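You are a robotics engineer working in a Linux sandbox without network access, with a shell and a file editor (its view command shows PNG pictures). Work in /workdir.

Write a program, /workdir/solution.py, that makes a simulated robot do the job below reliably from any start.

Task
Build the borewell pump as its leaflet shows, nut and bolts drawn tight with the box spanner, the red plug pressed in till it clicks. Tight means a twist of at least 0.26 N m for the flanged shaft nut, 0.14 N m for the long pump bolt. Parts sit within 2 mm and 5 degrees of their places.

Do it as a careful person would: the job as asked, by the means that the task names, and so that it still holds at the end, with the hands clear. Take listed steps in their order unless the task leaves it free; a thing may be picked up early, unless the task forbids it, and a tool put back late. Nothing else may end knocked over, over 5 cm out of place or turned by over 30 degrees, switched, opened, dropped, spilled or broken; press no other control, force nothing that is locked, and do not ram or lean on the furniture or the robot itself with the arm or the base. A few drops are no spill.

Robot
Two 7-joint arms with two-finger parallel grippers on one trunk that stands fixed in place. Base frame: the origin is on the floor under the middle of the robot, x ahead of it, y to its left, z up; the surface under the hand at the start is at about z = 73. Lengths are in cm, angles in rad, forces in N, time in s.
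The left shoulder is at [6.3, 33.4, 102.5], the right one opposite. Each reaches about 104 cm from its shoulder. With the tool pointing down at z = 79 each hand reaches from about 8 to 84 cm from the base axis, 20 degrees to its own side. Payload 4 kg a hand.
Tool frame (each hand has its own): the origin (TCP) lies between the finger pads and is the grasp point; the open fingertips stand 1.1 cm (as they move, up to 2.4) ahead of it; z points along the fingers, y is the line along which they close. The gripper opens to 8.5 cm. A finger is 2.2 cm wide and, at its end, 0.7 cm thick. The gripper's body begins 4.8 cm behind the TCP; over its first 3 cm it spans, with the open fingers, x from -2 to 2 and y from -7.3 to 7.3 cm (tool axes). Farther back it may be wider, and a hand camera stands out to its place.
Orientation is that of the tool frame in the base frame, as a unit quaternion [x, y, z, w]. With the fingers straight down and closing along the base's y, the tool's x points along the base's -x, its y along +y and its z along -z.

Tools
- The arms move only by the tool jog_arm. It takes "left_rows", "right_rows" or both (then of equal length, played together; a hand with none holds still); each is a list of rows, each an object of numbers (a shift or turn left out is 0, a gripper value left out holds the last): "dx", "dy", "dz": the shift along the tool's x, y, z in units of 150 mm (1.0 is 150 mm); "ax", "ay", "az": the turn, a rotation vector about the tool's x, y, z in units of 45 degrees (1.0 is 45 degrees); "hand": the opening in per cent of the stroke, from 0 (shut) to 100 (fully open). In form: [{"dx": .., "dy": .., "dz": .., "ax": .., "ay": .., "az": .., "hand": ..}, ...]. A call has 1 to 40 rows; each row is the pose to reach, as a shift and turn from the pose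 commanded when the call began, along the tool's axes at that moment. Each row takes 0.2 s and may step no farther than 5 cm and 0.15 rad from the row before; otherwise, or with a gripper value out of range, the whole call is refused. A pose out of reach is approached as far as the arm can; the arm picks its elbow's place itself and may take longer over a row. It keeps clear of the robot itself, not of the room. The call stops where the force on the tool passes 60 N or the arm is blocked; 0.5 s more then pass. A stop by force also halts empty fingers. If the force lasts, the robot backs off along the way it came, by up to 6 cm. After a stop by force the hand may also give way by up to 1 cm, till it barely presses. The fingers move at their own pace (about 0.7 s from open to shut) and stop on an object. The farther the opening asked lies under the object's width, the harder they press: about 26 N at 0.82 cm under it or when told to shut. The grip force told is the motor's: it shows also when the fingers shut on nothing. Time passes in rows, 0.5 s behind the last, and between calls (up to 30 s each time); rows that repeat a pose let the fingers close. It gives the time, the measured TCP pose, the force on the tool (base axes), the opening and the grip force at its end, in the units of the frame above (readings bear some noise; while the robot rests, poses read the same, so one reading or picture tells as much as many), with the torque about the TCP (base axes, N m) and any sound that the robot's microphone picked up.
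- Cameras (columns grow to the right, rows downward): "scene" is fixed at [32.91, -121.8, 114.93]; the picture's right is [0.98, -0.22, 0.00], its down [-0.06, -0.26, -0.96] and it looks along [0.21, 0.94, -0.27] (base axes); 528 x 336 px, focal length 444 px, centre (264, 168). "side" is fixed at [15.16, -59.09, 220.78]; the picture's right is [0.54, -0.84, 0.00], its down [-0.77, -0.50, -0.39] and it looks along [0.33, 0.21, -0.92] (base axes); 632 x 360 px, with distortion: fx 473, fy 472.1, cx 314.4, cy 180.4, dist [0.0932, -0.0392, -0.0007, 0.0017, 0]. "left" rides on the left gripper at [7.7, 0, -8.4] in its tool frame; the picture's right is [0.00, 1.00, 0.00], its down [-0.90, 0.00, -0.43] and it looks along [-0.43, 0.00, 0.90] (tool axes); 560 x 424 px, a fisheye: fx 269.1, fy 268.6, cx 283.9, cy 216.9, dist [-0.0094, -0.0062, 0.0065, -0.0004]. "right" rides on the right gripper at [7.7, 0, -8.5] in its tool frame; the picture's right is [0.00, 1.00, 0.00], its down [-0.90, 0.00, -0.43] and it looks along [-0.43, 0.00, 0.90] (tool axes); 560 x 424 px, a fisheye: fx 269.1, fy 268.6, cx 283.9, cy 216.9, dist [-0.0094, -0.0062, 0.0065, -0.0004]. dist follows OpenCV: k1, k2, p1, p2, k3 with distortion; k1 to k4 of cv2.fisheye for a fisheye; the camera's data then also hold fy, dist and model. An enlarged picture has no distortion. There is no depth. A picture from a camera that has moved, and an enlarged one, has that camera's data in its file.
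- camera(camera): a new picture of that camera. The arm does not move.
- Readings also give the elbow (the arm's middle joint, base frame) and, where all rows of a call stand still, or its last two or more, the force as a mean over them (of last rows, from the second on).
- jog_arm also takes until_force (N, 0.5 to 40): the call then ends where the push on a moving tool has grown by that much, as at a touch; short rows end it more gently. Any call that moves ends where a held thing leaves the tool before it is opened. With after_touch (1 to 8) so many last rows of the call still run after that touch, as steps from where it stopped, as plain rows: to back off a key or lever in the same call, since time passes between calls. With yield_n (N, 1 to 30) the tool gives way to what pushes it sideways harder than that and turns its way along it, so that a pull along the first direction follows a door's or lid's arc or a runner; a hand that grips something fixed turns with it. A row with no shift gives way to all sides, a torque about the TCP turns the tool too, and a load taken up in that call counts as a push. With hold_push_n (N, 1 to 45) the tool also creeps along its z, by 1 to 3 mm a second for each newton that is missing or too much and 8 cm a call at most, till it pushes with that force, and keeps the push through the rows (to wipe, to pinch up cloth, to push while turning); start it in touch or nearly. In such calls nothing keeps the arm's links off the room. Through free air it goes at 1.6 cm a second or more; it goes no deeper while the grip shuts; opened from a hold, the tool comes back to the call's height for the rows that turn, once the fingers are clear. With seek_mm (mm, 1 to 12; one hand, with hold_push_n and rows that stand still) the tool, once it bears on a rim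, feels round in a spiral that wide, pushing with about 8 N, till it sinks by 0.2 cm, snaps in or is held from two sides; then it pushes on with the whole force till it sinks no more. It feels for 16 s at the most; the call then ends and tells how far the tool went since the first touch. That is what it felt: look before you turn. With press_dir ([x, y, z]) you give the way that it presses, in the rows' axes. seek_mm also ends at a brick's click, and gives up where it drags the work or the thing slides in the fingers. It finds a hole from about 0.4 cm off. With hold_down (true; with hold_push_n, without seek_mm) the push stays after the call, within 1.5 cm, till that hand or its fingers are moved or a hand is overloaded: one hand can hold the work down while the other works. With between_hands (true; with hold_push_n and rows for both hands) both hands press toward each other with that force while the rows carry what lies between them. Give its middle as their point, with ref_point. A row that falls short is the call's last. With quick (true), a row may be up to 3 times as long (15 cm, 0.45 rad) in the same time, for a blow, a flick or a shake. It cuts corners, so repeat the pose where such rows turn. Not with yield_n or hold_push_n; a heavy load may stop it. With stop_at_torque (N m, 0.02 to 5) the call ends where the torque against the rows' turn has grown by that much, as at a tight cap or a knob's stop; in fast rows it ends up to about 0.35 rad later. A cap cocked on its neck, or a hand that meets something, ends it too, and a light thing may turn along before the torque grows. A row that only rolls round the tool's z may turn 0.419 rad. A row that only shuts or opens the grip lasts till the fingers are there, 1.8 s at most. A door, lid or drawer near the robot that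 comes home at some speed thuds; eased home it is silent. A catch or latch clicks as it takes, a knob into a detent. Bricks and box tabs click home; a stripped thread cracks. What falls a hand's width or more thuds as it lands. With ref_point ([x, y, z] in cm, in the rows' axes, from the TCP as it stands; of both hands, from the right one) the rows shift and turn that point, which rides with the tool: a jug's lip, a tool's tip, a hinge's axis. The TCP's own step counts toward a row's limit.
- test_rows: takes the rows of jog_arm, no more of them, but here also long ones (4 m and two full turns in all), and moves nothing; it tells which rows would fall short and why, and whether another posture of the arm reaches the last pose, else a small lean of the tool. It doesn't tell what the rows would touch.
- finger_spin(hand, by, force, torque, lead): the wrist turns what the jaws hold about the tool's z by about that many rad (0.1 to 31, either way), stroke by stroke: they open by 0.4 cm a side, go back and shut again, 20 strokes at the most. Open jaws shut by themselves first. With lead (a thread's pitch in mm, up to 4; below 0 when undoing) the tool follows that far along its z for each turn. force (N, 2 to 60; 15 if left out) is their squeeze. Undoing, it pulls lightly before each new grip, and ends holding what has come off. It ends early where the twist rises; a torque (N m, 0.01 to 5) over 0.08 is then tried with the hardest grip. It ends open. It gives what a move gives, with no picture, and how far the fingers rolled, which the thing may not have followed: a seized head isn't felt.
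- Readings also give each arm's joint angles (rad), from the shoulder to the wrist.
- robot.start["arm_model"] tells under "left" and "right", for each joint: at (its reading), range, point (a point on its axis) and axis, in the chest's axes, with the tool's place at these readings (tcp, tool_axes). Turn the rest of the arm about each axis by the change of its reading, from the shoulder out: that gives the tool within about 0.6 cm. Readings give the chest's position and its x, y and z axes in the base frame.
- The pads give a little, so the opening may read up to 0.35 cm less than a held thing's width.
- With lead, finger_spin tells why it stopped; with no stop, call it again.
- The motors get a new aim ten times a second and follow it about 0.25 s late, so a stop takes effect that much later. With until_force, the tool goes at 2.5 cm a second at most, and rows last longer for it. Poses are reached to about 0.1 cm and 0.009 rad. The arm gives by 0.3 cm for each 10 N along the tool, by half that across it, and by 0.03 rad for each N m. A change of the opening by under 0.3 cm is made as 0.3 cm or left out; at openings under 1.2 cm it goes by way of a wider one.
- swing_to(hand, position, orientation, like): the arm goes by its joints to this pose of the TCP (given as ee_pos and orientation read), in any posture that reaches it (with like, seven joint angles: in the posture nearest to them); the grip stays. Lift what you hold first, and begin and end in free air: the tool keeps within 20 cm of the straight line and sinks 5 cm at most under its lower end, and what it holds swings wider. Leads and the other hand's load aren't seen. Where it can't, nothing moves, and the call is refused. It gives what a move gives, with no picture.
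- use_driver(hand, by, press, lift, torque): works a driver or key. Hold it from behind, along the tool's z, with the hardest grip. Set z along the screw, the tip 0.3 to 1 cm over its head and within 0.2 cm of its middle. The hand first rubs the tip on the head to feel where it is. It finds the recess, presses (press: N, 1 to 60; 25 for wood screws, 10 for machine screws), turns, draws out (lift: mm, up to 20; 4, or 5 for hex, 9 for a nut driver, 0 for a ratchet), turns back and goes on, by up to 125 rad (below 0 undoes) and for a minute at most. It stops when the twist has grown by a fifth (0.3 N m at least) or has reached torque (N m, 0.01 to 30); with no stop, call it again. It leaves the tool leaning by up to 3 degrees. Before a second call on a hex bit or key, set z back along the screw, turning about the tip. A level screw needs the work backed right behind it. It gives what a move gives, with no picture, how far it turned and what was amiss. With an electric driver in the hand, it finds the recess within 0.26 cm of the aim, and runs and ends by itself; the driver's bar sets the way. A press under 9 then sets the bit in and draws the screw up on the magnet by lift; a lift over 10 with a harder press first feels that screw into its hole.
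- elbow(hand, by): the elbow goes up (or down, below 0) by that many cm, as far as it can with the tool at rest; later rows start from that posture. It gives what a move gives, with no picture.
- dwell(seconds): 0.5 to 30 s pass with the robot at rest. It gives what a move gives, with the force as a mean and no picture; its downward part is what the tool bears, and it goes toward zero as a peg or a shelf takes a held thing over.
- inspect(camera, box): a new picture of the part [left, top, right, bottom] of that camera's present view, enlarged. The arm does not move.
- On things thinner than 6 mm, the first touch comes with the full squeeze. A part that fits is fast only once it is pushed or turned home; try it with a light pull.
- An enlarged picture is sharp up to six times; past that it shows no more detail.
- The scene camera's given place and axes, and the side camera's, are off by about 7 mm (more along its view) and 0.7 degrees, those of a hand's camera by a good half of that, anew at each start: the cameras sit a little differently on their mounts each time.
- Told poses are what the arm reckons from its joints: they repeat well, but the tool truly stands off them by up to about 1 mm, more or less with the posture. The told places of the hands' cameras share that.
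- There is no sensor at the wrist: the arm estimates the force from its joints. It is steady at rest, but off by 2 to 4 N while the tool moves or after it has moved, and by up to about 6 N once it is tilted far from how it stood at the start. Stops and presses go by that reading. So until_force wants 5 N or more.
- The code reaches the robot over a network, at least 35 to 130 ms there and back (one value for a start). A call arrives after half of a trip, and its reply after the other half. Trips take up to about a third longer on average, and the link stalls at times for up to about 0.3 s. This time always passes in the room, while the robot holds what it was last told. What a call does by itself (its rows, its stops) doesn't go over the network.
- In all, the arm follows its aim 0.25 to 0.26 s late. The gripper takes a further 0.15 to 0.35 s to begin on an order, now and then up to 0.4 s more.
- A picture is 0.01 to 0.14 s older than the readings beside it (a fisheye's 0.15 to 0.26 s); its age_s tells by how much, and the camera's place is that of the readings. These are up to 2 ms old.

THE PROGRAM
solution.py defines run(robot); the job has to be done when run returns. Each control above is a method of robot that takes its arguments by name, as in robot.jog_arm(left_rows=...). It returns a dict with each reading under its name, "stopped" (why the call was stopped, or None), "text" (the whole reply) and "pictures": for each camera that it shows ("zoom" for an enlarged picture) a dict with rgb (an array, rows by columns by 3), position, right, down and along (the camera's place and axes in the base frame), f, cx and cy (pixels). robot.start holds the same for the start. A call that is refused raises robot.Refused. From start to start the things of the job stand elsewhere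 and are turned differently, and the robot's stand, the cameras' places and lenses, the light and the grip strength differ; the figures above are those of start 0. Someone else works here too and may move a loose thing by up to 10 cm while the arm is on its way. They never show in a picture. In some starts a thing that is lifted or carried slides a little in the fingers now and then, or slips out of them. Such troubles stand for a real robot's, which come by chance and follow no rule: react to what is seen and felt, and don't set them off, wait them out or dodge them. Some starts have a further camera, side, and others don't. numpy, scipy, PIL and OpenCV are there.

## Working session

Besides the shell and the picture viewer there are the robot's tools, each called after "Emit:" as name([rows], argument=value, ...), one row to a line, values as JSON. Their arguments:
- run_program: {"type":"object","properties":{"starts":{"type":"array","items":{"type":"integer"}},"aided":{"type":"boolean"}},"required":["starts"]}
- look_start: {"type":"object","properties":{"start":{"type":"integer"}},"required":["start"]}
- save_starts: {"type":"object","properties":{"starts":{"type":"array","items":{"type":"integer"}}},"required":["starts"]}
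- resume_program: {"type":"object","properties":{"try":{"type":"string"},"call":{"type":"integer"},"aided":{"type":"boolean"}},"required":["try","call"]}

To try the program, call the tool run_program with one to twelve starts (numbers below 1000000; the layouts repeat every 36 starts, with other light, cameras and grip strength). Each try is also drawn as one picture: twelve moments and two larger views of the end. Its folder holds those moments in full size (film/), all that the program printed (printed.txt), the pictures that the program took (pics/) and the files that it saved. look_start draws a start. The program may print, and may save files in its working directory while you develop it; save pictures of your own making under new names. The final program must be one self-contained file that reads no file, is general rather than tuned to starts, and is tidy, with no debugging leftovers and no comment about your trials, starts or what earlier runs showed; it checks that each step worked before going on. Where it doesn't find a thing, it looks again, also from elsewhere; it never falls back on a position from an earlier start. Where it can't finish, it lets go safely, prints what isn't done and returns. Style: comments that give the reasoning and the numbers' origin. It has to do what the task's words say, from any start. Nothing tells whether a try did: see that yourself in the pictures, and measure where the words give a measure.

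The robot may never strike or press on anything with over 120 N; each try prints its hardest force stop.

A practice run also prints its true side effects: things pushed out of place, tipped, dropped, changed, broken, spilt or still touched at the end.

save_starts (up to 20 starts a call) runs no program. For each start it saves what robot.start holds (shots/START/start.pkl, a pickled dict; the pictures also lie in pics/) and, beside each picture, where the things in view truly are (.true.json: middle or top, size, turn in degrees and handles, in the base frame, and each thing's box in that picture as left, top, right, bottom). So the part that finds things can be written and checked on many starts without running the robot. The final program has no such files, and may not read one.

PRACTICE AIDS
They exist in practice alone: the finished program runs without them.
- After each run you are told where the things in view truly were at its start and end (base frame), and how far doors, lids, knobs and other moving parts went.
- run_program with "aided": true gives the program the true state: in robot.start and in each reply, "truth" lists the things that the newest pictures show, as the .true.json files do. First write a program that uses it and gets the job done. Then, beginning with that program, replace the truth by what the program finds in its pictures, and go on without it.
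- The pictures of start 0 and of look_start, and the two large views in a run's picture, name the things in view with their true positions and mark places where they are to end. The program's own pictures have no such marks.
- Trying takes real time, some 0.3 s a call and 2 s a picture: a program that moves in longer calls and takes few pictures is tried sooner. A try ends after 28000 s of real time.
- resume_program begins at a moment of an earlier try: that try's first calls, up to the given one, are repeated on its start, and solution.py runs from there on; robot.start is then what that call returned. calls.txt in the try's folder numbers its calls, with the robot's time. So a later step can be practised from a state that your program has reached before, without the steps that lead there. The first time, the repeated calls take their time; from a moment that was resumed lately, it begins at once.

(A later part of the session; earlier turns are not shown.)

```bash
cd /workdir && ls && wc -l src/* && cat mk.sh lg.sh rs.sh && ls runs | tail -20
```

```text
arm.py
dbg.py
dev.py
ex1.py
ex10.py
ex11.py
ex12.py
ex13.py
ex14.py
ex2.py
ex3.py
ex4.py
ex5.py
ex6.py
ex7.py
ex8.py
ex9.py
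fix3.npy
lg.sh
lib0.py
m1.py
m2.py
mk.sh
mos.py
ov.py
ovs.sh
pics
pre1.py
rect.py
rs.sh
runs
sheet.py
shots
solution.py
src
src_old
src_old2
src_old3
src_old4
src_old5
src_old6
src_old7
start0
sub.py
t1.py
t10.py
t11.py
t12.py
t13.py
t14.py
t15.py
t16.py
t2.py
t3.py
t4.py
t5.py
t6.py
t7.py
t8.py
t9.py
v
   109 src/a_head.py
   320 src/b_vision.py
   193 src/c_shapes.py
   170 src/d_hand.py
    34 src/e_calib.py
   196 src/f_survey.py
    91 src/g_room.py
   192 src/h_arm.py
   183 src/h_picker.py
   158 src/i_finder.py
   231 src/i_fitter.py
   263 src/j_build.py
    12 src/k_run.py
  2152 total
#!/bin/bash
cd /workdir; cat src/*.py "$@" > solution.py; python3 -c "import ast;ast.parse(open('solution.py').read())" && wc -l solution.py
#!/bin/bash
d=$(ls -d /workdir/runs/$(printf %03d ${1%%.*})_*$( [[ $1 == *.* ]] && echo start${1##*.}) | head -1); shift
sed -E 's/ sd .*//; s/ +/ /g; s/\[ /[/g; s/ \]/]/g; s/ -?0\. / 0 /g; s/ -?0\. / 0 /g; s/ -?0\.\]/ 0]/' $d/log.txt | sed -E 's/; the commanded pose now[^F]*//; s/\{.hand.: .right.*\} \|//; s/stopped in row ([0-9]+) .right hand.:/STOP r\1/; s/the force on the tool changed by as much as was asked/force /; s/, .press_dir.[^}]*//' | cut -c1-${W:-330} | grep -E "${1:-.}" | tail -${2:-60}
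#!/bin/bash
# rs.sh RUN CALL extra.py : builds a solution that resumes from that checkpoint
cd /workdir; d=$(ls -d runs/$(printf %03d ${1%%.*})_*$( [[ $1 == *.* ]] && echo start${1##*.}) | head -1)
echo "_CK='$(cat $d/ck$2.txt)'" > /tmp/ck.py; ./mk.sh dbg.py /tmp/ck.py $3; echo $d
057_start14
057_start17
057_start3
058_start13
058_start14
058_start18
058_start3
059_start0
059_start11
059_start12
059_start15
059_start16
059_start18
059_start19
059_start20
059_start21
059_start22
059_start24
059_start9
060_start11
```

```bash
cd /workdir && cat src/a_head.py src/d_hand.py
```

```text
"""Builds the borewell pump of the leaflet."""
import contextlib
import itertools
import math

import cv2
import numpy as np
from scipy.ndimage import map_coordinates
from scipy.optimize import least_squares
from scipy.spatial.transform import Rotation

UP = np.array([0.0, 0.0, 1.0])
DEG = math.pi / 180


class Trouble(Exception):
    """A step cannot be done; the text says why."""


class Slipped(Trouble):
    """What the fingers held has left them."""


class Blocked(Trouble):
    """The arm cannot get to a pose; another one may do."""


# ---------------------------------------------------------------- poses

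def spin(vector):
    return Rotation.from_rotvec(vector).as_matrix()


def about_z(angle):
    return spin(UP * angle)


def wrap(angle, period=2 * math.pi):
    return (angle + period / 2) % period - period / 2


def unit(v):
    return v / (np.linalg.norm(v, axis=-1, keepdims=True) + 1e-12)


def level(heading):
    return np.array([math.cos(heading), math.sin(heading), 0.0])


def swing_onto(a, b):
    """The least turn that takes the unit vector a to b."""
    axis = np.cross(a, b)
    if np.linalg.norm(axis) < 1e-9:
        axis = np.cross(a, [0.6, 0.8, 0.0])
    return spin(unit(axis) * math.atan2(np.linalg.norm(np.cross(a, b)), a @ b))


class Pose:
    """A place p and axes R (columns). a @ b chains poses; a(points) maps points out of a."""

    def __init__(self, p, R=None):
        self.p = np.array(p, float)
        self.R = np.eye(3) if R is None else np.array(R, float)

    def __matmul__(self, other):
        return Pose(self.p + self.R @ other.p, self.R @ other.R)

    def __call__(self, points):
        return np.asarray(points, float) @ self.R.T + self.p

    def inv(self):
        return Pose(-self.R.T @ self.p, self.R.T)

    def moved(self, shift):
        return Pose(self.p + shift, self.R)

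    def nudged(self, by):
        """Shifted by by[:3] and turned on the spot by the rotation vector by[3:]."""
        return Pose(self.p + by[:3], spin(by[3:]) @ self.R)

    def beyond(self, other):
        """The shift and turn that nudge the other pose onto this one."""
        return np.r_[self.p - other.p, Rotation.from_matrix(self.R @ other.R.T).as_rotvec()]

    def turned(self, R, pivot):
        return Pose(pivot + R @ (self.p - pivot), R @ self.R)

    @property
    def yaw(self):
        return math.atan2(self.R[1, 0], self.R[0, 0])

    @property
    def tilt(self):
        return math.acos(np.clip(self.R[2, 2], -1, 1))


def hand_axes(heading, lean):
    """Tool axes with the camera's side toward `heading` and the fingers leaning that way."""
    out = level(heading)
    x = out * math.cos(lean) + UP * math.sin(lean)
    z = out * math.sin(lean) - UP * math.cos(lean)
    return np.column_stack([x, np.cross(z, x), z])


def fingertip(opening):
    """How far the fingertips stand ahead of the TCP: they swing on links 5.7 cm long, from
    1.1 cm when open to 2.4 cm when shut."""
    return math.sqrt(5.715 ** 2 - (min(opening, 8.5) / 2 - 0.56) ** 2) - 3.26



# ---------------------------------------------------------------- one arm

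UPPER_ARM, FOREARM, WRIST = 42.07, 31.43, 30.95  # Link lengths of the arm model; the last ends at the TCP.
STROKE = 8.5
PLUMB = 25.5 * DEG  # With the fingers leaning this much, the hand's camera looks straight down.


class Hand:
    """An arm with its gripper and camera. `pose` is where the tool was last sent or seen: rows
    are reckoned from it, so that the noise of the readings stays out of the moves."""

    def __init__(self, robot, side):
        self.robot, self.side = robot, side
        self.read(robot.start)
        self.pose = self.measured
        self.lens = View(robot.start['pictures'][side])
        self.mounts = [self.measured.inv() @ self.lens.told]
        self.fix = Pose([0, 0, 0])
        self.chest = Pose(robot.start['chest position'], np.transpose(robot.start['chest axes']))
        self.model = {key: np.array(value, float) for key, value in robot.start['arm_model'][side].items()}
        self.shoulder = self.chest(self.model['point'][1])
        self.inward = -np.sign(self.shoulder[1])  # Headings grow toward the other arm by this sign.

    def read(self, reply):
        def own(key):
            return np.array(reply[f'{self.side}_{key}'], float)
        self.reply = reply
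        self.measured = Pose(own('ee_pos'), Rotation.from_quat(own('orientation')).as_matrix())
        self.force, self.torque, self.joints = own('force'), own('wrist_torque'), own('joint angles')
        self.width = float(own('gripper_width'))
        return reply

    def said(self, words):
        return words in self.reply['text']

    @property
    def mount(self):
        """The camera's told pose in the tool frame, as a mean over all pictures so far."""
        first = self.mounts[0]
        return first.nudged(np.median([mount.beyond(first) for mount in self.mounts], axis=0))

    def bearing(self, point):
        return math.atan2(point[1] - self.shoulder[1], point[0] - self.shoulder[0])

    def heading(self, pose):
        """The way that the camera's side faces, within half a turn of straight out from the
        shoulder; the wrist's dead zone lies at that half turn."""
        out = self.bearing(pose.p)
        return out + wrap(math.atan2(pose.R[0, 1], -pose.R[1, 1]) - out)

    def bend(self, pose):
        """How far the wrist bends at this pose with the elbow up; None if it is out of reach."""
        span = pose.p - WRIST * pose.R[:, 2] - self.shoulder
        d = np.linalg.norm(span)
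        if not 27 < d < UPPER_ARM + FOREARM - 0.9:  # Near full stretch the arm gets inexact.
            return None
        along = (UPPER_ARM ** 2 - FOREARM ** 2 + d * d) / (2 * d)
        elbow = span * along / d + math.sqrt(UPPER_ARM ** 2 - along ** 2) * unit(UP - span * span[2] / d ** 2)
        bend = math.acos(np.clip(unit(span - elbow) @ pose.R[:, 2], -1, 1))
        return bend if bend < 1.95 else None  # The joint ends at 2.04 rad.

    def tool_at(self, joints):
        """The tool's pose at these joint angles, by the arm model."""
        model, pose = self.model, self.chest
        for point, axis, turn in zip(model['point'], model['axis'], joints - model['at']):
            pose = pose @ Pose([0, 0, 0]).turned(spin(axis * turn), point)
        return pose @ Pose(model['tcp'], model['tool_axes'].T)

    def posture(self, pose, like=None):
        """Joint angles for a pose, with the elbow up and all joints well within their ranges.
        Of the wrist's two ways to get there it takes the easier, or the one `like` has."""
        low, high = self.model['range'].T

        def strain(joints):
            miss = self.tool_at(joints).beyond(pose) * np.repeat([3, 100], 3)
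            return np.r_[miss, joints[2], 0.5 * joints[4], (joints[4:] / 2.4) ** 4]

        seeds = [like[4:]] if like is not None else itertools.product([0], (1, -1), (2, -2))
        return min((least_squares(strain, [self.bearing(pose.p) * self.inward, 0.6, 0, 1.4, *seed], bounds=(low, high), ftol=1e-3)
                    for seed in seeds), key=lambda found: found.cost).x

    def reaches(self, poses):
        """Whether the arm, in the posture that it has now, could follow these poses."""
        picked = np.unique(np.linspace(0, len(poses) - 1, 40).astype(int))
        text = self.robot.test_rows(**self.rows([poses[i] for i in picked]))['text']
        if 'fall short' in text: print('   TEST', self.joints.round(2), text[-200:])
        return 'fall short' not in text

    def glide(self, start, goal, step, turn=0.13):
        """Poses from start to goal, at most `step` cm and `turn` rad apart."""
        swivel = self.heading(goal) - self.heading(start)
        rest = Rotation.from_matrix(start.R.T @ about_z(-swivel) @ goal.R).as_rotvec()
        n = max(1, math.ceil(max(np.linalg.norm(goal.p - start.p) / step,
                                 (abs(swivel) + np.linalg.norm(rest)) / turn)))
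        return [Pose(start.p + t * (goal.p - start.p), about_z(t * swivel) @ start.R @ spin(t * rest))
                for t in np.arange(1, n + 1) / n]

    def rows(self, poses, opening=None):
        rows = []
        for pose in poses:
            by = (self.pose.inv() @ pose).beyond(Pose([0, 0, 0])) / np.repeat([15, 45 * DEG], 3)
            rows.append(dict(zip(('dx', 'dy', 'dz', 'ax', 'ay', 'az'), by.tolist())))
            if opening is not None:
                rows[-1]['hand'] = float(np.clip(100 * opening / STROKE, 0, 100))
        return {self.side + '_rows': rows}

    def follow(self, poses, opening=None, **options):
        """Plays the poses as rows; False if the arm was stopped or fell short."""
        for i in range(0, len(poses), 40):
            reply = self.read(self.robot.jog_arm(**self.rows(poses[i:i + 40], opening), **options))
            self.pose = poses[i:i + 40][-1]
            off = self.measured.beyond(self.pose)
            halted = reply['stopped'] or self.said('stopped in row')
            if halted or np.linalg.norm(off[:3]) > 0.6 or np.linalg.norm(off[3:]) > 0.04 or 'hold_push_n' in options:
                if not halted and 'hold_push_n' not in options: print('   OFF', off, self.joints, reply['text'].split('\n')[:2], reply['text'].split('\n')[-2:])
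                self.pose = self.measured
                return False
        return True

    def move(self, goal, step=2.0, **options):
        return self.follow(self.glide(self.pose, goal, step), **options)

    def shift(self, by, step=1.0, **options):
        return self.move(self.pose.moved(by), step, **options)

    def grip(self, opening):
        self.follow([self.pose], opening)
        return self.width

    def swing(self, joints):
        """Goes to these joint angles, in stages so short that the way is the straight one.
        A stage that is refused, as happens where the wrist is stretched out, is skipped."""
        for stride in (0.9, 0.4):
            for stage in np.linspace(self.joints, joints, int(np.abs(joints - self.joints).max() / stride) + 2)[1:]:
                pose = self.tool_at(stage)
                with contextlib.suppress(self.robot.Refused):
                    self.read(self.robot.swing_to(hand=self.side, position=pose.p.tolist(), like=stage.tolist(),
                                                  orientation=Rotation.from_matrix(pose.R).as_quat().tolist()))
                    self.pose = self.measured
            print('   swung', self.joints.round(2), 'off %.2f' % np.abs(self.joints - joints).max())
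            if np.abs(self.joints - joints).max() < 0.5:
                return

    def aimed(self, eye, heading, lean=PLUMB):
        """The tool pose that puts the camera at `eye`."""
        R = hand_axes(heading, lean)
        return Pose(eye - R @ self.mount.p, R)

    def look(self, points=None, radius=0.0):
        """A picture; if points are given, enlarged to show `radius` cm around each."""
        # Pictures lag by up to 0.26 s, so the arm has to have been at rest for that long.
        self.read(self.robot.dwell(seconds=0.5))
        if points is None:
            picture = self.robot.camera(camera=self.side)['pictures'][self.side]
        else:
            camera = self.pose @ self.mount @ self.fix
            size, points = self.lens.size, np.atleast_2d(points)
            at = self.lens.project(points, camera)
            around = self.lens.f[0] * radius / np.maximum(np.linalg.norm(points - camera.p, axis=1), radius)[:, None]
            low, high = (at - around).min(0), (at + around).max(0)
            half = int(np.clip((high - low).max() / 2, 40, size[1] // 2))
            u, v = np.clip((low + high) / 2, half, size - half).astype(int).tolist()
            reply = self.robot.inspect(camera=self.side, box=[u - half, v - half, u + half, v + half])
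            picture = reply['pictures']['zoom']
        view = View(picture, self.fix, opening=self.width)
        self.mounts.append(self.measured.inv() @ view.told)
        self.pose = view.tool = view.told @ self.mount.inv()
        return view
```

```bash
cd /workdir && cat src/h_arm.py src/h_picker.py
```

```text
# ---------------------------------------------------------------- moving among the things

EASY = 60 * DEG  # Turned so far from straight out, a leaning hand keeps the wrist clear of its limits.
HOVER = 6.0  # The hand looks at a thing from this far over its grasp.
ABOUT = 125 * DEG  # A hand that leans away from its camera is turned so far; then the arm has reach to spare.


class Arm(Hand):
    """A hand that finds its way through the room, with or without a load."""

    def __init__(self, robot, side, room):
        super().__init__(robot, side)
        self.room = room
        self.load = None  # What the fingers hold, with its pose in the tool frame.
        self.taken = None  # The same thing as it stood before it was picked up.
        self.held = 0.0  # The jaws' opening on it.
        self.shunned = []  # Poses that have just failed.

    def body(self, pose, points):
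        """The given points of the tool, and the underside of the forearm, at this pose."""
        wrist = pose.p - WRIST * pose.R[:, 2]
        line = wrist + np.outer(np.arange(0, FOREARM, 1.2), unit(self.shoulder - wrist))
        across = unit(np.cross(self.shoulder - wrist, UP))
        return np.vstack([pose(points)] + [line + 4 * side * across - 5.5 * UP for side in (-1, 0, 1)])

    def awkward(self, pose):
        """A cost for the arm's posture at a pose; infinite out of reach."""
        bend = self.bend(pose)
        if bend is None:
            return math.inf
        turn = (self.heading(pose) - self.bearing(pose.p)) * self.inward
        easy = EASY if pose.R[2, 0] > -0.15 else ABOUT
        failures = sum(math.dist(pose.p, other.p) < 8 and (pose.R * other.R).sum() > 2.85 for other in self.shunned)
        return abs(turn - easy) + 5 * max(0.4 - bend, 0) + 10 * max(abs(turn) - easy - 35 * DEG, 0) + 6 * failures

    def station(self, bearing, distance, height=35.0):
        """The tool pose for a picture straight down, from a place given from the shoulder."""
        eye = self.shoulder + distance * level(bearing)
        return self.aimed(np.r_[eye[:2], self.room.table + height], bearing + EASY * self.inward)

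    def facing(self, point, distance, turn, lean):
        """The tool pose whose camera has a point in the middle of its picture, this far off."""
        R = hand_axes(self.bearing(point) + turn * self.inward, lean)
        return Pose(point - R @ self.mount([0, 0, distance]), R)

    def vantages(self, thing, point, distance):
        """Two tool poses with a free view of a thing: one as steep and close as can be, and one
        that sees it from some 40 degrees off that, for a long thing to its side."""
        tops, points, free = self.room.heights(1.0, 1.0, None if thing.kind in LONG else thing), hand_skin(STROKE), []
        for extra, lean, turn in itertools.product((0, 5, 12, 22), (25, 40, 55, 70, -10), range(-90, 121, 30)):
            pose = self.facing(point, distance + extra, turn * DEG, lean * DEG)
            if self.awkward(pose) < 4 and self.room.shortfall(tops, self.body(pose, points)) <= 0:
                ray = pose.R @ self.mount.R[:, 2]
                hidden = self.room.shortfall(tops, point - np.outer(np.arange(3, distance, 0.5), ray)) > 0
                free.append((extra + 2 * self.awkward(pose) + 30 * hidden, ray, pose))
        if not free:
            raise Blocked(f'the {thing.kind.name} lies where the camera cannot go')
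        _, steep, first = min(free, key=lambda way: way[0] + 20 * math.acos(min(-way[1][2], 1)))
        length = thing.pose.R[:, 2] * (thing.kind in LONG)
        return first, min(free, key=lambda way: way[0] + 60 * abs(way[1] @ steep - math.cos(40 * DEG))
                          + 20 * abs((way[1] - steep) @ length))[2]

    @property
    def berth(self):
        """A pose out to the arm's own side, clear of the work and of the other arm."""
        return self.station(-20 * DEG * self.inward, 45, 42)

    def route(self, start, goal, opening, load, but=None, test=None):
        """Poses from start to goal that keep 1.5 cm from everything `but` one thing, and pass over
        the tallest loose part anywhere, since these may have been moved. None if they are not
        well within reach, or fail the given test of that."""
        points = hand_skin(opening)
        if load is not None:
            points = np.vstack([points, load.hull])
        # Where the straight way is out of reach, it bows in toward the shoulder or backs out
        # toward the wrist; as a last resort it passes things closely, and slowly.
        bows = [(0, 0), (6, 0), (12, 0), (20, 0), (0, 12), (0, 20)]
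        maps = {margin: self.room.heights(margin, HEAD.height + 1.2, but) for margin in (1.5, 0.4)}
        for (margin, tops), (inward, back) in itertools.product(maps.items(), bows):
            corners = [start, *(end.moved(-inward * level(self.bearing(end.p)) - back * end.R[:, 2] * [1, 1, 0])
                                for end in (start, goal) if inward or back), goal]
            line = [start] + [pose for a, b in zip(corners, corners[1:]) for pose in self.glide(a, b, 2.0)]
            need = np.array([pose.p[2] + self.room.shortfall(tops, self.body(pose, points)) for pose in line])
            # A load stays as low as it may, so that it has not far to fall.
            need = np.maximum(need, [pose.p[2] for pose in line] if load is None else min(start.p[2], goal.p[2]))
            need = np.maximum(need, np.maximum(np.r_[need[1:], 0], np.r_[0, need[:-1]]))
            need[0], need[-1] = max(need[0], start.p[2]), max(need[-1], goal.p[2])
            need = np.minimum(np.maximum.accumulate(need), np.maximum.accumulate(need[::-1])[::-1])
            stops = [start] + [pose.moved((z - pose.p[2]) * UP) for pose, z in zip(line, need)] + [goal]
            if test(stops) if test else all(self.bend(pose) is not None for pose in stops[1:]):
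                # The repeated poses at both ends let the lagging arm finish rising before it sets off.
                return [pose for a, b in zip(stops, stops[1:])
                        for pose in self.glide(a, b, 1 + margin) + [b] * (a is start or b is stops[-2])]
        return None

    def aloft(self, pose):
        """The pose brought high up and out to the arm's own side, with the same axes toward the arm."""
        bearing = -30 * DEG * self.inward
        R = about_z(bearing - self.bearing(pose.p)) @ pose.R
        for distance in (50, 44, 38, 32):
            place = self.shoulder + distance * level(bearing) + WRIST * R[:, 2]
            high = Pose([*place[:2], self.room.table + 33], R)
            if self.bend(high):
                return high
        return self.berth

    def unwind(self, goal):
        """Over many moves the arm lets its elbow sink to one side or its wrist flip over, till
        joints run to their ends. High over everything it swings back to a plain posture."""
        self.carry(self.route(self.pose, self.aloft(self.pose), self.width, self.load) or [])
        if self.pose.p[2] > self.room.table + 28:
            self.swing(self.posture(self.aloft(goal), self.posture(goal)))

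    @property
    def wound(self):
        """Whether the arm has drifted far from the plain posture for its pose."""
        _, shoulder, elbow, _, roll, bend, _ = self.joints
        odd = shoulder < -0.1 or abs(elbow) > 1.3 or abs(roll) > 1.9 or bend < 0
        return odd and np.abs(self.posture(self.pose) - self.joints).max() > 1.0

    def travel(self, goal, opening=None):
        """Goes to a pose by a clear way, in a posture that can also go on down from there."""
        for onward in ([goal.moved(-HOVER * UP)], [], [], []):
            way = self.pose, goal, max(self.width, opening or 0), self.load
            poses = self.route(*way) or self.route(*way, test=self.reaches)
            if poses is None:
                break
            if not self.reaches(poses + onward):
                self.unwind(goal)
            elif not self.carry(poses, opening):
                self.ease(self.pose.moved(4 * UP), 1.0)
            elif onward and self.load is None and self.wound:
                print('   wound', self.joints.round(2))
                self.unwind(goal)
            else:
                return
        self.shunned.append(goal)
        raise Blocked('there is no clear way for the arm')

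    def carry(self, poses, opening=None, **options):
        """Plays the poses, and notices when the jaws close in on where the load was."""
        arrived = self.follow(poses, opening, **options)
        if self.load is not None and (self.said('left the tool') or self.width < self.held - min(0.5, self.held / 2)):
            self.load, self.taken.begun = None, True
            self.room.dropped.add(self.taken.kind)
            self.room.things.append(self.taken)  # The first place to look for it is where it came from.
            raise Slipped(f'the {self.taken.kind.name} keeps slipping out of the fingers')
        return arrived

    def ease(self, goal, step=0.3, **options):
        return self.carry(self.glide(self.pose, goal, step), **options)

    def delivery(self, held, target, period):
        """The easiest tool pose that brings a held thing to its target, or to one that looks the same."""
        poses = [target @ Pose([0, 0, 0], about_z(turn)) @ held.inv()
                 for turn in np.arange(0, 2 * math.pi - 0.01, period or 5 * DEG)]
        return min(poses, key=self.awkward)

    def upright(self, target, period):
        """The tool pose that puts the load at the target, with the least turn about its axis
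        that makes the two agree but for multiples of `period`."""
        pose = self.pose @ self.load.pose
        turn = (target.inv() @ Pose(pose.p, swing_onto(pose.R[:, 2], UP) @ pose.R)).yaw
        if period:
            turn -= wrap(turn, period)
        return target @ Pose([0, 0, 0], about_z(turn)) @ self.load.pose.inv()

    def lower(self, goal, force=10):
        """Brings the load over its goal and down, till it touches; gives how far it is short."""
        load = self.load.pose
        self.ease(goal.moved(((self.pose @ load).p[2] - (goal @ load).p[2]) * UP), 1.0)
        self.ease(goal, until_force=force)
        print('   short %.2f' % ((self.measured @ load).p[2] - (goal @ load).p[2]), self.force)
        return (self.measured @ load).p[2] - (goal @ load).p[2]

    def caught(self):
        """A light pull tells whether the load has taken on its thread; the arm gives 2 mm at 7 N."""
        start = self.pose
        free = self.ease(start.moved(0.45 * UP), 0.1, until_force=7)
        print('   pull', free, self.force, self.measured.p[2] - start.p[2])
        if not free:
            self.ease(start)
        return not free

    def let_go(self, place, **state):
        """Opens the jaws round the load, which now stands at this place."""
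        kind, self.load = self.load.kind, None
        self.grip(kind.width + 0.55 if kind in (WASHER, BOLT) else self.held + 1.0)  # These two have walls close by.
        self.room.things.append(Thing(kind, place, **state))
        return self.room.things[-1]


# ---------------------------------------------------------------- taking hold of things

SIDEWAYS = np.arange(-45, 61, 5) * DEG  # The leans at which the hand clears the table.


def grasp_at(thing, heading, lean):
    """The tool pose whose pads take the thing, their lowest corners at its `floor` height."""
    R, floor = swing_onto(UP, thing.pose.R[:, 2]) @ hand_axes(heading, lean), thing.kind.floor
    back = np.clip(1.3 * math.sin(lean), -0.65, 0.65)  # Leaning pads hold more of a low wall near their lower edge.
    if thing.kind is WASHER and not thing.perched:  # Off its peg, only the pads' very ends get at it.
        floor, back = 0.15, 0.85 * np.sign(lean)
    point = thing.pose([0, 0, floor + (1.1 - abs(back)) * abs(math.sin(lean))])
    return Pose(point - R @ [-back, 0, fingertip(thing.kind.width)], R)


def next_tilts(thing):
    """One grasp tilts a thing by 100 degrees at the most, so one that is upside down goes by
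    way of its side. The squat ones right themselves from 30 degrees."""
    return np.array([90] if thing.pose.tilt > 140 * DEG else [0] if thing.kind in LONG else [0, 15, 30]) * DEG


class Picker(Arm):
    """An arm that picks things up, stands them upright and pushes them along."""

    def grasps(self, thing, leans):
        """The clear grasps of an upright thing, each with its cost; the first leans are best."""
        kind, points, found = thing.kind, grasp_skin(thing.kind.width), []
        least = 0.15
        if kind is WASHER and not thing.perched:  # It may lie on the tray, which the fingertips then have to brush.
            leans, least = (0, 10, -10, 20, -20, 30), -0.1
        maps = [self.room.heights(least, -0.6, thing, brush=0.45 * (kind is BOLT)),
                *(self.room.heights(margin, -0.6, thing) for margin in (0.5, 1.0, 2.0))]
        if kind in (NUT, SPANNER):  # The pads go on two flats.
            headings = thing.pose.yaw + np.arange(0, 6.2, kind.period)
        else:
            headings = self.bearing(thing.pose.p) + np.arange(-160, 161, 10) * DEG
        for (rank, lean), heading in itertools.product(enumerate(leans), headings):
            grasp = grasp_at(thing, heading, lean * DEG)
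            cost = (self.awkward(grasp) + self.awkward(grasp.moved(HOVER * UP))) / 2 + 0.5 * rank
            if cost < math.inf:
                tight = sum(self.room.shortfall(tops, self.body(grasp, points)) > 0 for tops in maps)
                if tight < len(maps):
                    found.append((cost + 0.4 * tight ** 2, grasp))
        return sorted(found, key=lambda way: way[0])

    def can_carry(self, thing, grasp, width, goal):
        """Whether there are ways to the grasp, and on from there with the thing."""
        return (self.route(grasp, goal, width, Thing(thing.kind, grasp.inv() @ thing.pose), thing)
                and self.route(self.berth, grasp.moved(HOVER * UP), width + GAPE, None, thing))

    def plan_grasp(self, thing, leans, target):
        """The best grasp from which the thing can be brought to the target, or None."""
        kind, plans = thing.kind, self.grasps(thing, leans)

        def delivery(grasp):
            return self.delivery(grasp.inv() @ thing.pose, target, kind.period)

        if kind is HEAD:  # Its lugs leave only two ways to set it down.
            plans.sort(key=lambda plan: plan[0] + self.awkward(delivery(plan[1])))
        for cost, grasp in plans[:20]:
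            if self.can_carry(thing, grasp, kind.width, delivery(grasp)):
                print('   plan', kind.name, 'cost %.1f lean %.0f turn %.0f' % (cost, math.asin(grasp.R[2, 0]) / DEG, (self.heading(grasp) - self.bearing(grasp.p)) / DEG))
                return grasp
        return None

    def holds(self, thing, waists):
        """The clear grasps by which a thing can be moved, each with its width. They close level
        and square to its axis, so that leaning the hand tilts the thing by as much."""
        kind, axis = thing.kind, thing.pose.R[:, 2]
        if not thing.tipped:
            return [(grasp, kind.width) for _, grasp in self.grasps(thing, (20, 10, 30, 0, 40, 45, 50, -15, -30, 55, -40))]
        maps, points = [self.room.heights(margin, 0, thing) for margin in (0.1, 0.6)], thing.pose(kind.points)
        headings = (math.atan2(axis[1], axis[0]) + np.array([0, math.pi]) if abs(axis[2]) < 0.98
                    else thing.pose.yaw + np.arange(0, 360, 15) * DEG)
        swept, found = np.vstack([points - down * UP for down in range(4)]), []
        for z, width in waists:
            waist, fingers = thing.pose([0, 0, z]), grasp_skin(width)
            for heading, lean, share in itertools.product(headings, SIDEWAYS, (1, 0.6)):
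                # The waist lies as far within the pads' edges as the ground allows.
                deep = share * min(1.1, (waist[2] - points[:, 2].min() - 0.1) / (math.cos(lean) + abs(math.sin(lean))))
                R = hand_axes(heading, lean)
                grasp = Pose(waist + R @ [(1.1 - deep) * np.clip(3 * lean, -1, 1), 0, deep - fingertip(width)], R)
                cost = self.awkward(grasp) + self.awkward(grasp.moved(HOVER * UP)) + 3 * (1 - share)
                if cost < math.inf and self.room.shortfall(maps[0], self.body(grasp, fingers)) <= 0:
                    x, y, ahead = grasp.inv()(swept).T
                    if not ((np.abs(x) < 1.2) & (np.abs(y) > width / 2 + 0.25) & (ahead < fingertip(width) + 0.1)).any():
                        found.append((cost + 5 * (self.room.shortfall(maps[1], self.body(grasp, fingers)) > 0), grasp, width))
        return [way[1:] for way in sorted(found, key=lambda way: way[0])]

    def tiltings(self, thing, tilts):
        """The ways to bring a thing to one of these tilts: grasp, width and the hand's last lean."""
        # A bolt cannot be stood on the table; it has to come upright in a grip that it can be fitted with.
        for_good = thing.kind is BOLT and 0 in tilts
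        holds = self.holds(thing, thing.kind.waists[:1 if for_good else None])
        for tilt in tilts:
            ways = []
            for (grasp, width), sign in itertools.product(holds, (1, -1) if tilt else (1,)):
                out, axis = np.cross(UP, grasp.R[:, 1]), thing.pose.R[:, 2]
                lean = math.asin(grasp.R[2, 0])
                last = lean + wrap(math.atan2(axis @ out, axis[2]) - sign * tilt)
                if SIDEWAYS[0] <= last <= (-20 * DEG if for_good else SIDEWAYS[-1]):
                    # The best grasps come first, but so do leans well within their range.
                    cost = thing.tipped * max(abs(lean - 0.15), abs(last - 0.15)) + 0.01 * len(ways)
                    ways.append((cost + 0.05 * self.awkward(grasp), grasp, width, last))
            yield from (way[1:] for way in sorted(ways, key=lambda way: way[0])[:12])

    def plan_turn(self, thing, spots):
        """A grasp, its width and the tool pose that sets the thing down on one of these spots:
        upright, or else so that the next grasp gets it on. None if there is no such way."""
        room, kind = self.room, thing.kind
        tops = room.heights(1.5, 0, thing)
        as_it_is = kind.rests[0] * DEG if kind in LONG else thing.pose.tilt
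        for grasp, width, lean in self.tiltings(thing, [as_it_is] if kind is BOLT else [*next_tilts(thing), as_it_is]):
            load, fingers, ends = Thing(kind, grasp.inv() @ thing.pose), grasp_skin(width), 0
            for spot, turn in itertools.product(spots, (90, 60, 120, -90, 30, 0)):
                R = hand_axes(self.bearing(spot) + turn * DEG * self.inward, lean)
                laid = Thing(kind, kind.resting(spot + 0.05 * UP, R @ load.pose.R))
                place = laid.pose @ load.pose.inv()
                place = place.moved(max(room.table + 0.15 - place(fingers)[:, 2].min(), 0) * UP)
                if (ends < 3 and self.awkward(place) < 4
                        and room.shortfall(tops, np.vstack([self.body(place, fingers), laid.hull + UP])) <= 0
                        and (not laid.tipped or any(self.tiltings(laid, next_tilts(laid))))):
                    if self.can_carry(thing, grasp, width, place):
                        print('   turn', self.side, kind.name, 'tilt %.0f -> %.0f' % (thing.pose.tilt / DEG, laid.pose.tilt / DEG), 'lean %.0f -> %.0f' % (math.asin(grasp.R[2, 0]) / DEG, lean / DEG), 'head %.0f' % (self.heading(grasp) / DEG), 'turn', turn, 'at', spot[:2], 'drop %.1f' % ((place @ load.pose).p[2] - laid.pose.p[2]))
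                        return grasp, width, place
                    ends += 1  # After three places in vain, it is the grasp that leaves no way.
        return None

    def take(self, thing, grasp, width):
        """Goes down to the grasp and shuts the jaws; False if they do not close on the thing."""
        kind = thing.kind
        self.travel(grasp.moved(HOVER * UP), width + GAPE)
        self.move(grasp, 0.5, until_force=10)
        there = math.dist(self.pose.p, grasp.p) < 0.3
        if there and kind in (WASHER, BOLT) and not thing.perched:
            self.shift(-0.7 * UP, 0.1, until_force=6)  # These are so low that the fingertips have to touch the ground.
        # An opening 0.9 cm under the width gives the full squeeze.
        if there and abs(self.grip(max(width - 0.9, 0)) - width) < 0.3:
            pose = self.pose.inv() @ thing.pose
            self.load = Thing(kind, pose.moved(-pose([0, 0, kind.floor]) * [0, 1, 0]))  # The jaws centre it.
            self.taken, self.held = thing, self.width
            self.room.things.remove(thing)
            return True
        print('   missed', self.width, self.pose.beyond(grasp)[:3])
        self.shunned.append(grasp)
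        thing.misses += 1
        self.grip(width + GAPE)
        self.shift(HOVER * UP)
        return False

    def set_down(self, place):
        """Stands the load on the table, with the tool at this pose."""
        self.travel(place.moved(UP))
        self.ease(place, until_force=8)
        thing = self.let_go(self.pose @ self.load.pose, loose=True)
        thing.begun, thing.perched = True, thing.kind is SPANNER and not thing.tipped
        self.move(self.pose @ Pose(-HOVER * UP), 1.0)  # Straight back, nothing of it is in the fingers' way.

    def turn(self, thing, grasp, width, place):
        if self.take(thing, grasp, width):
            self.set_down(place)

    def can_push(self, start, goal, tops):
        """Whether the shut hand has room and reach for this straight push, and for the ways to and from it."""
        if not all((self.bend(pose) or 0) > 0.3 and abs(self.heading(pose) - self.bearing(pose.p)) < 150 * DEG
                   for pose in (start, goal)):
            return False
        return (all(self.room.shortfall(tops, self.body(pose, FIST)) <= 0 for pose in [start] + self.glide(start, goal, 1.5))
                and self.route(self.berth, start, 0, None) and self.route(goal, self.berth, 0, None))

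    def push(self, thing, start, shift):
        self.travel(start, 0)
        self.shift(shift, 0.5, until_force=15)
        thing.pose = thing.pose.moved((self.pose.p - start.p - RUN_UP * unit(shift)) * [1, 1, 0])
        thing.begun = True

    def retire(self):
        """Puts back whatever the hand still holds, and goes out of the way."""
        if self.load:
            self.set_down(self.taken.pose @ self.load.pose.inv())
        self.travel(self.berth)
```

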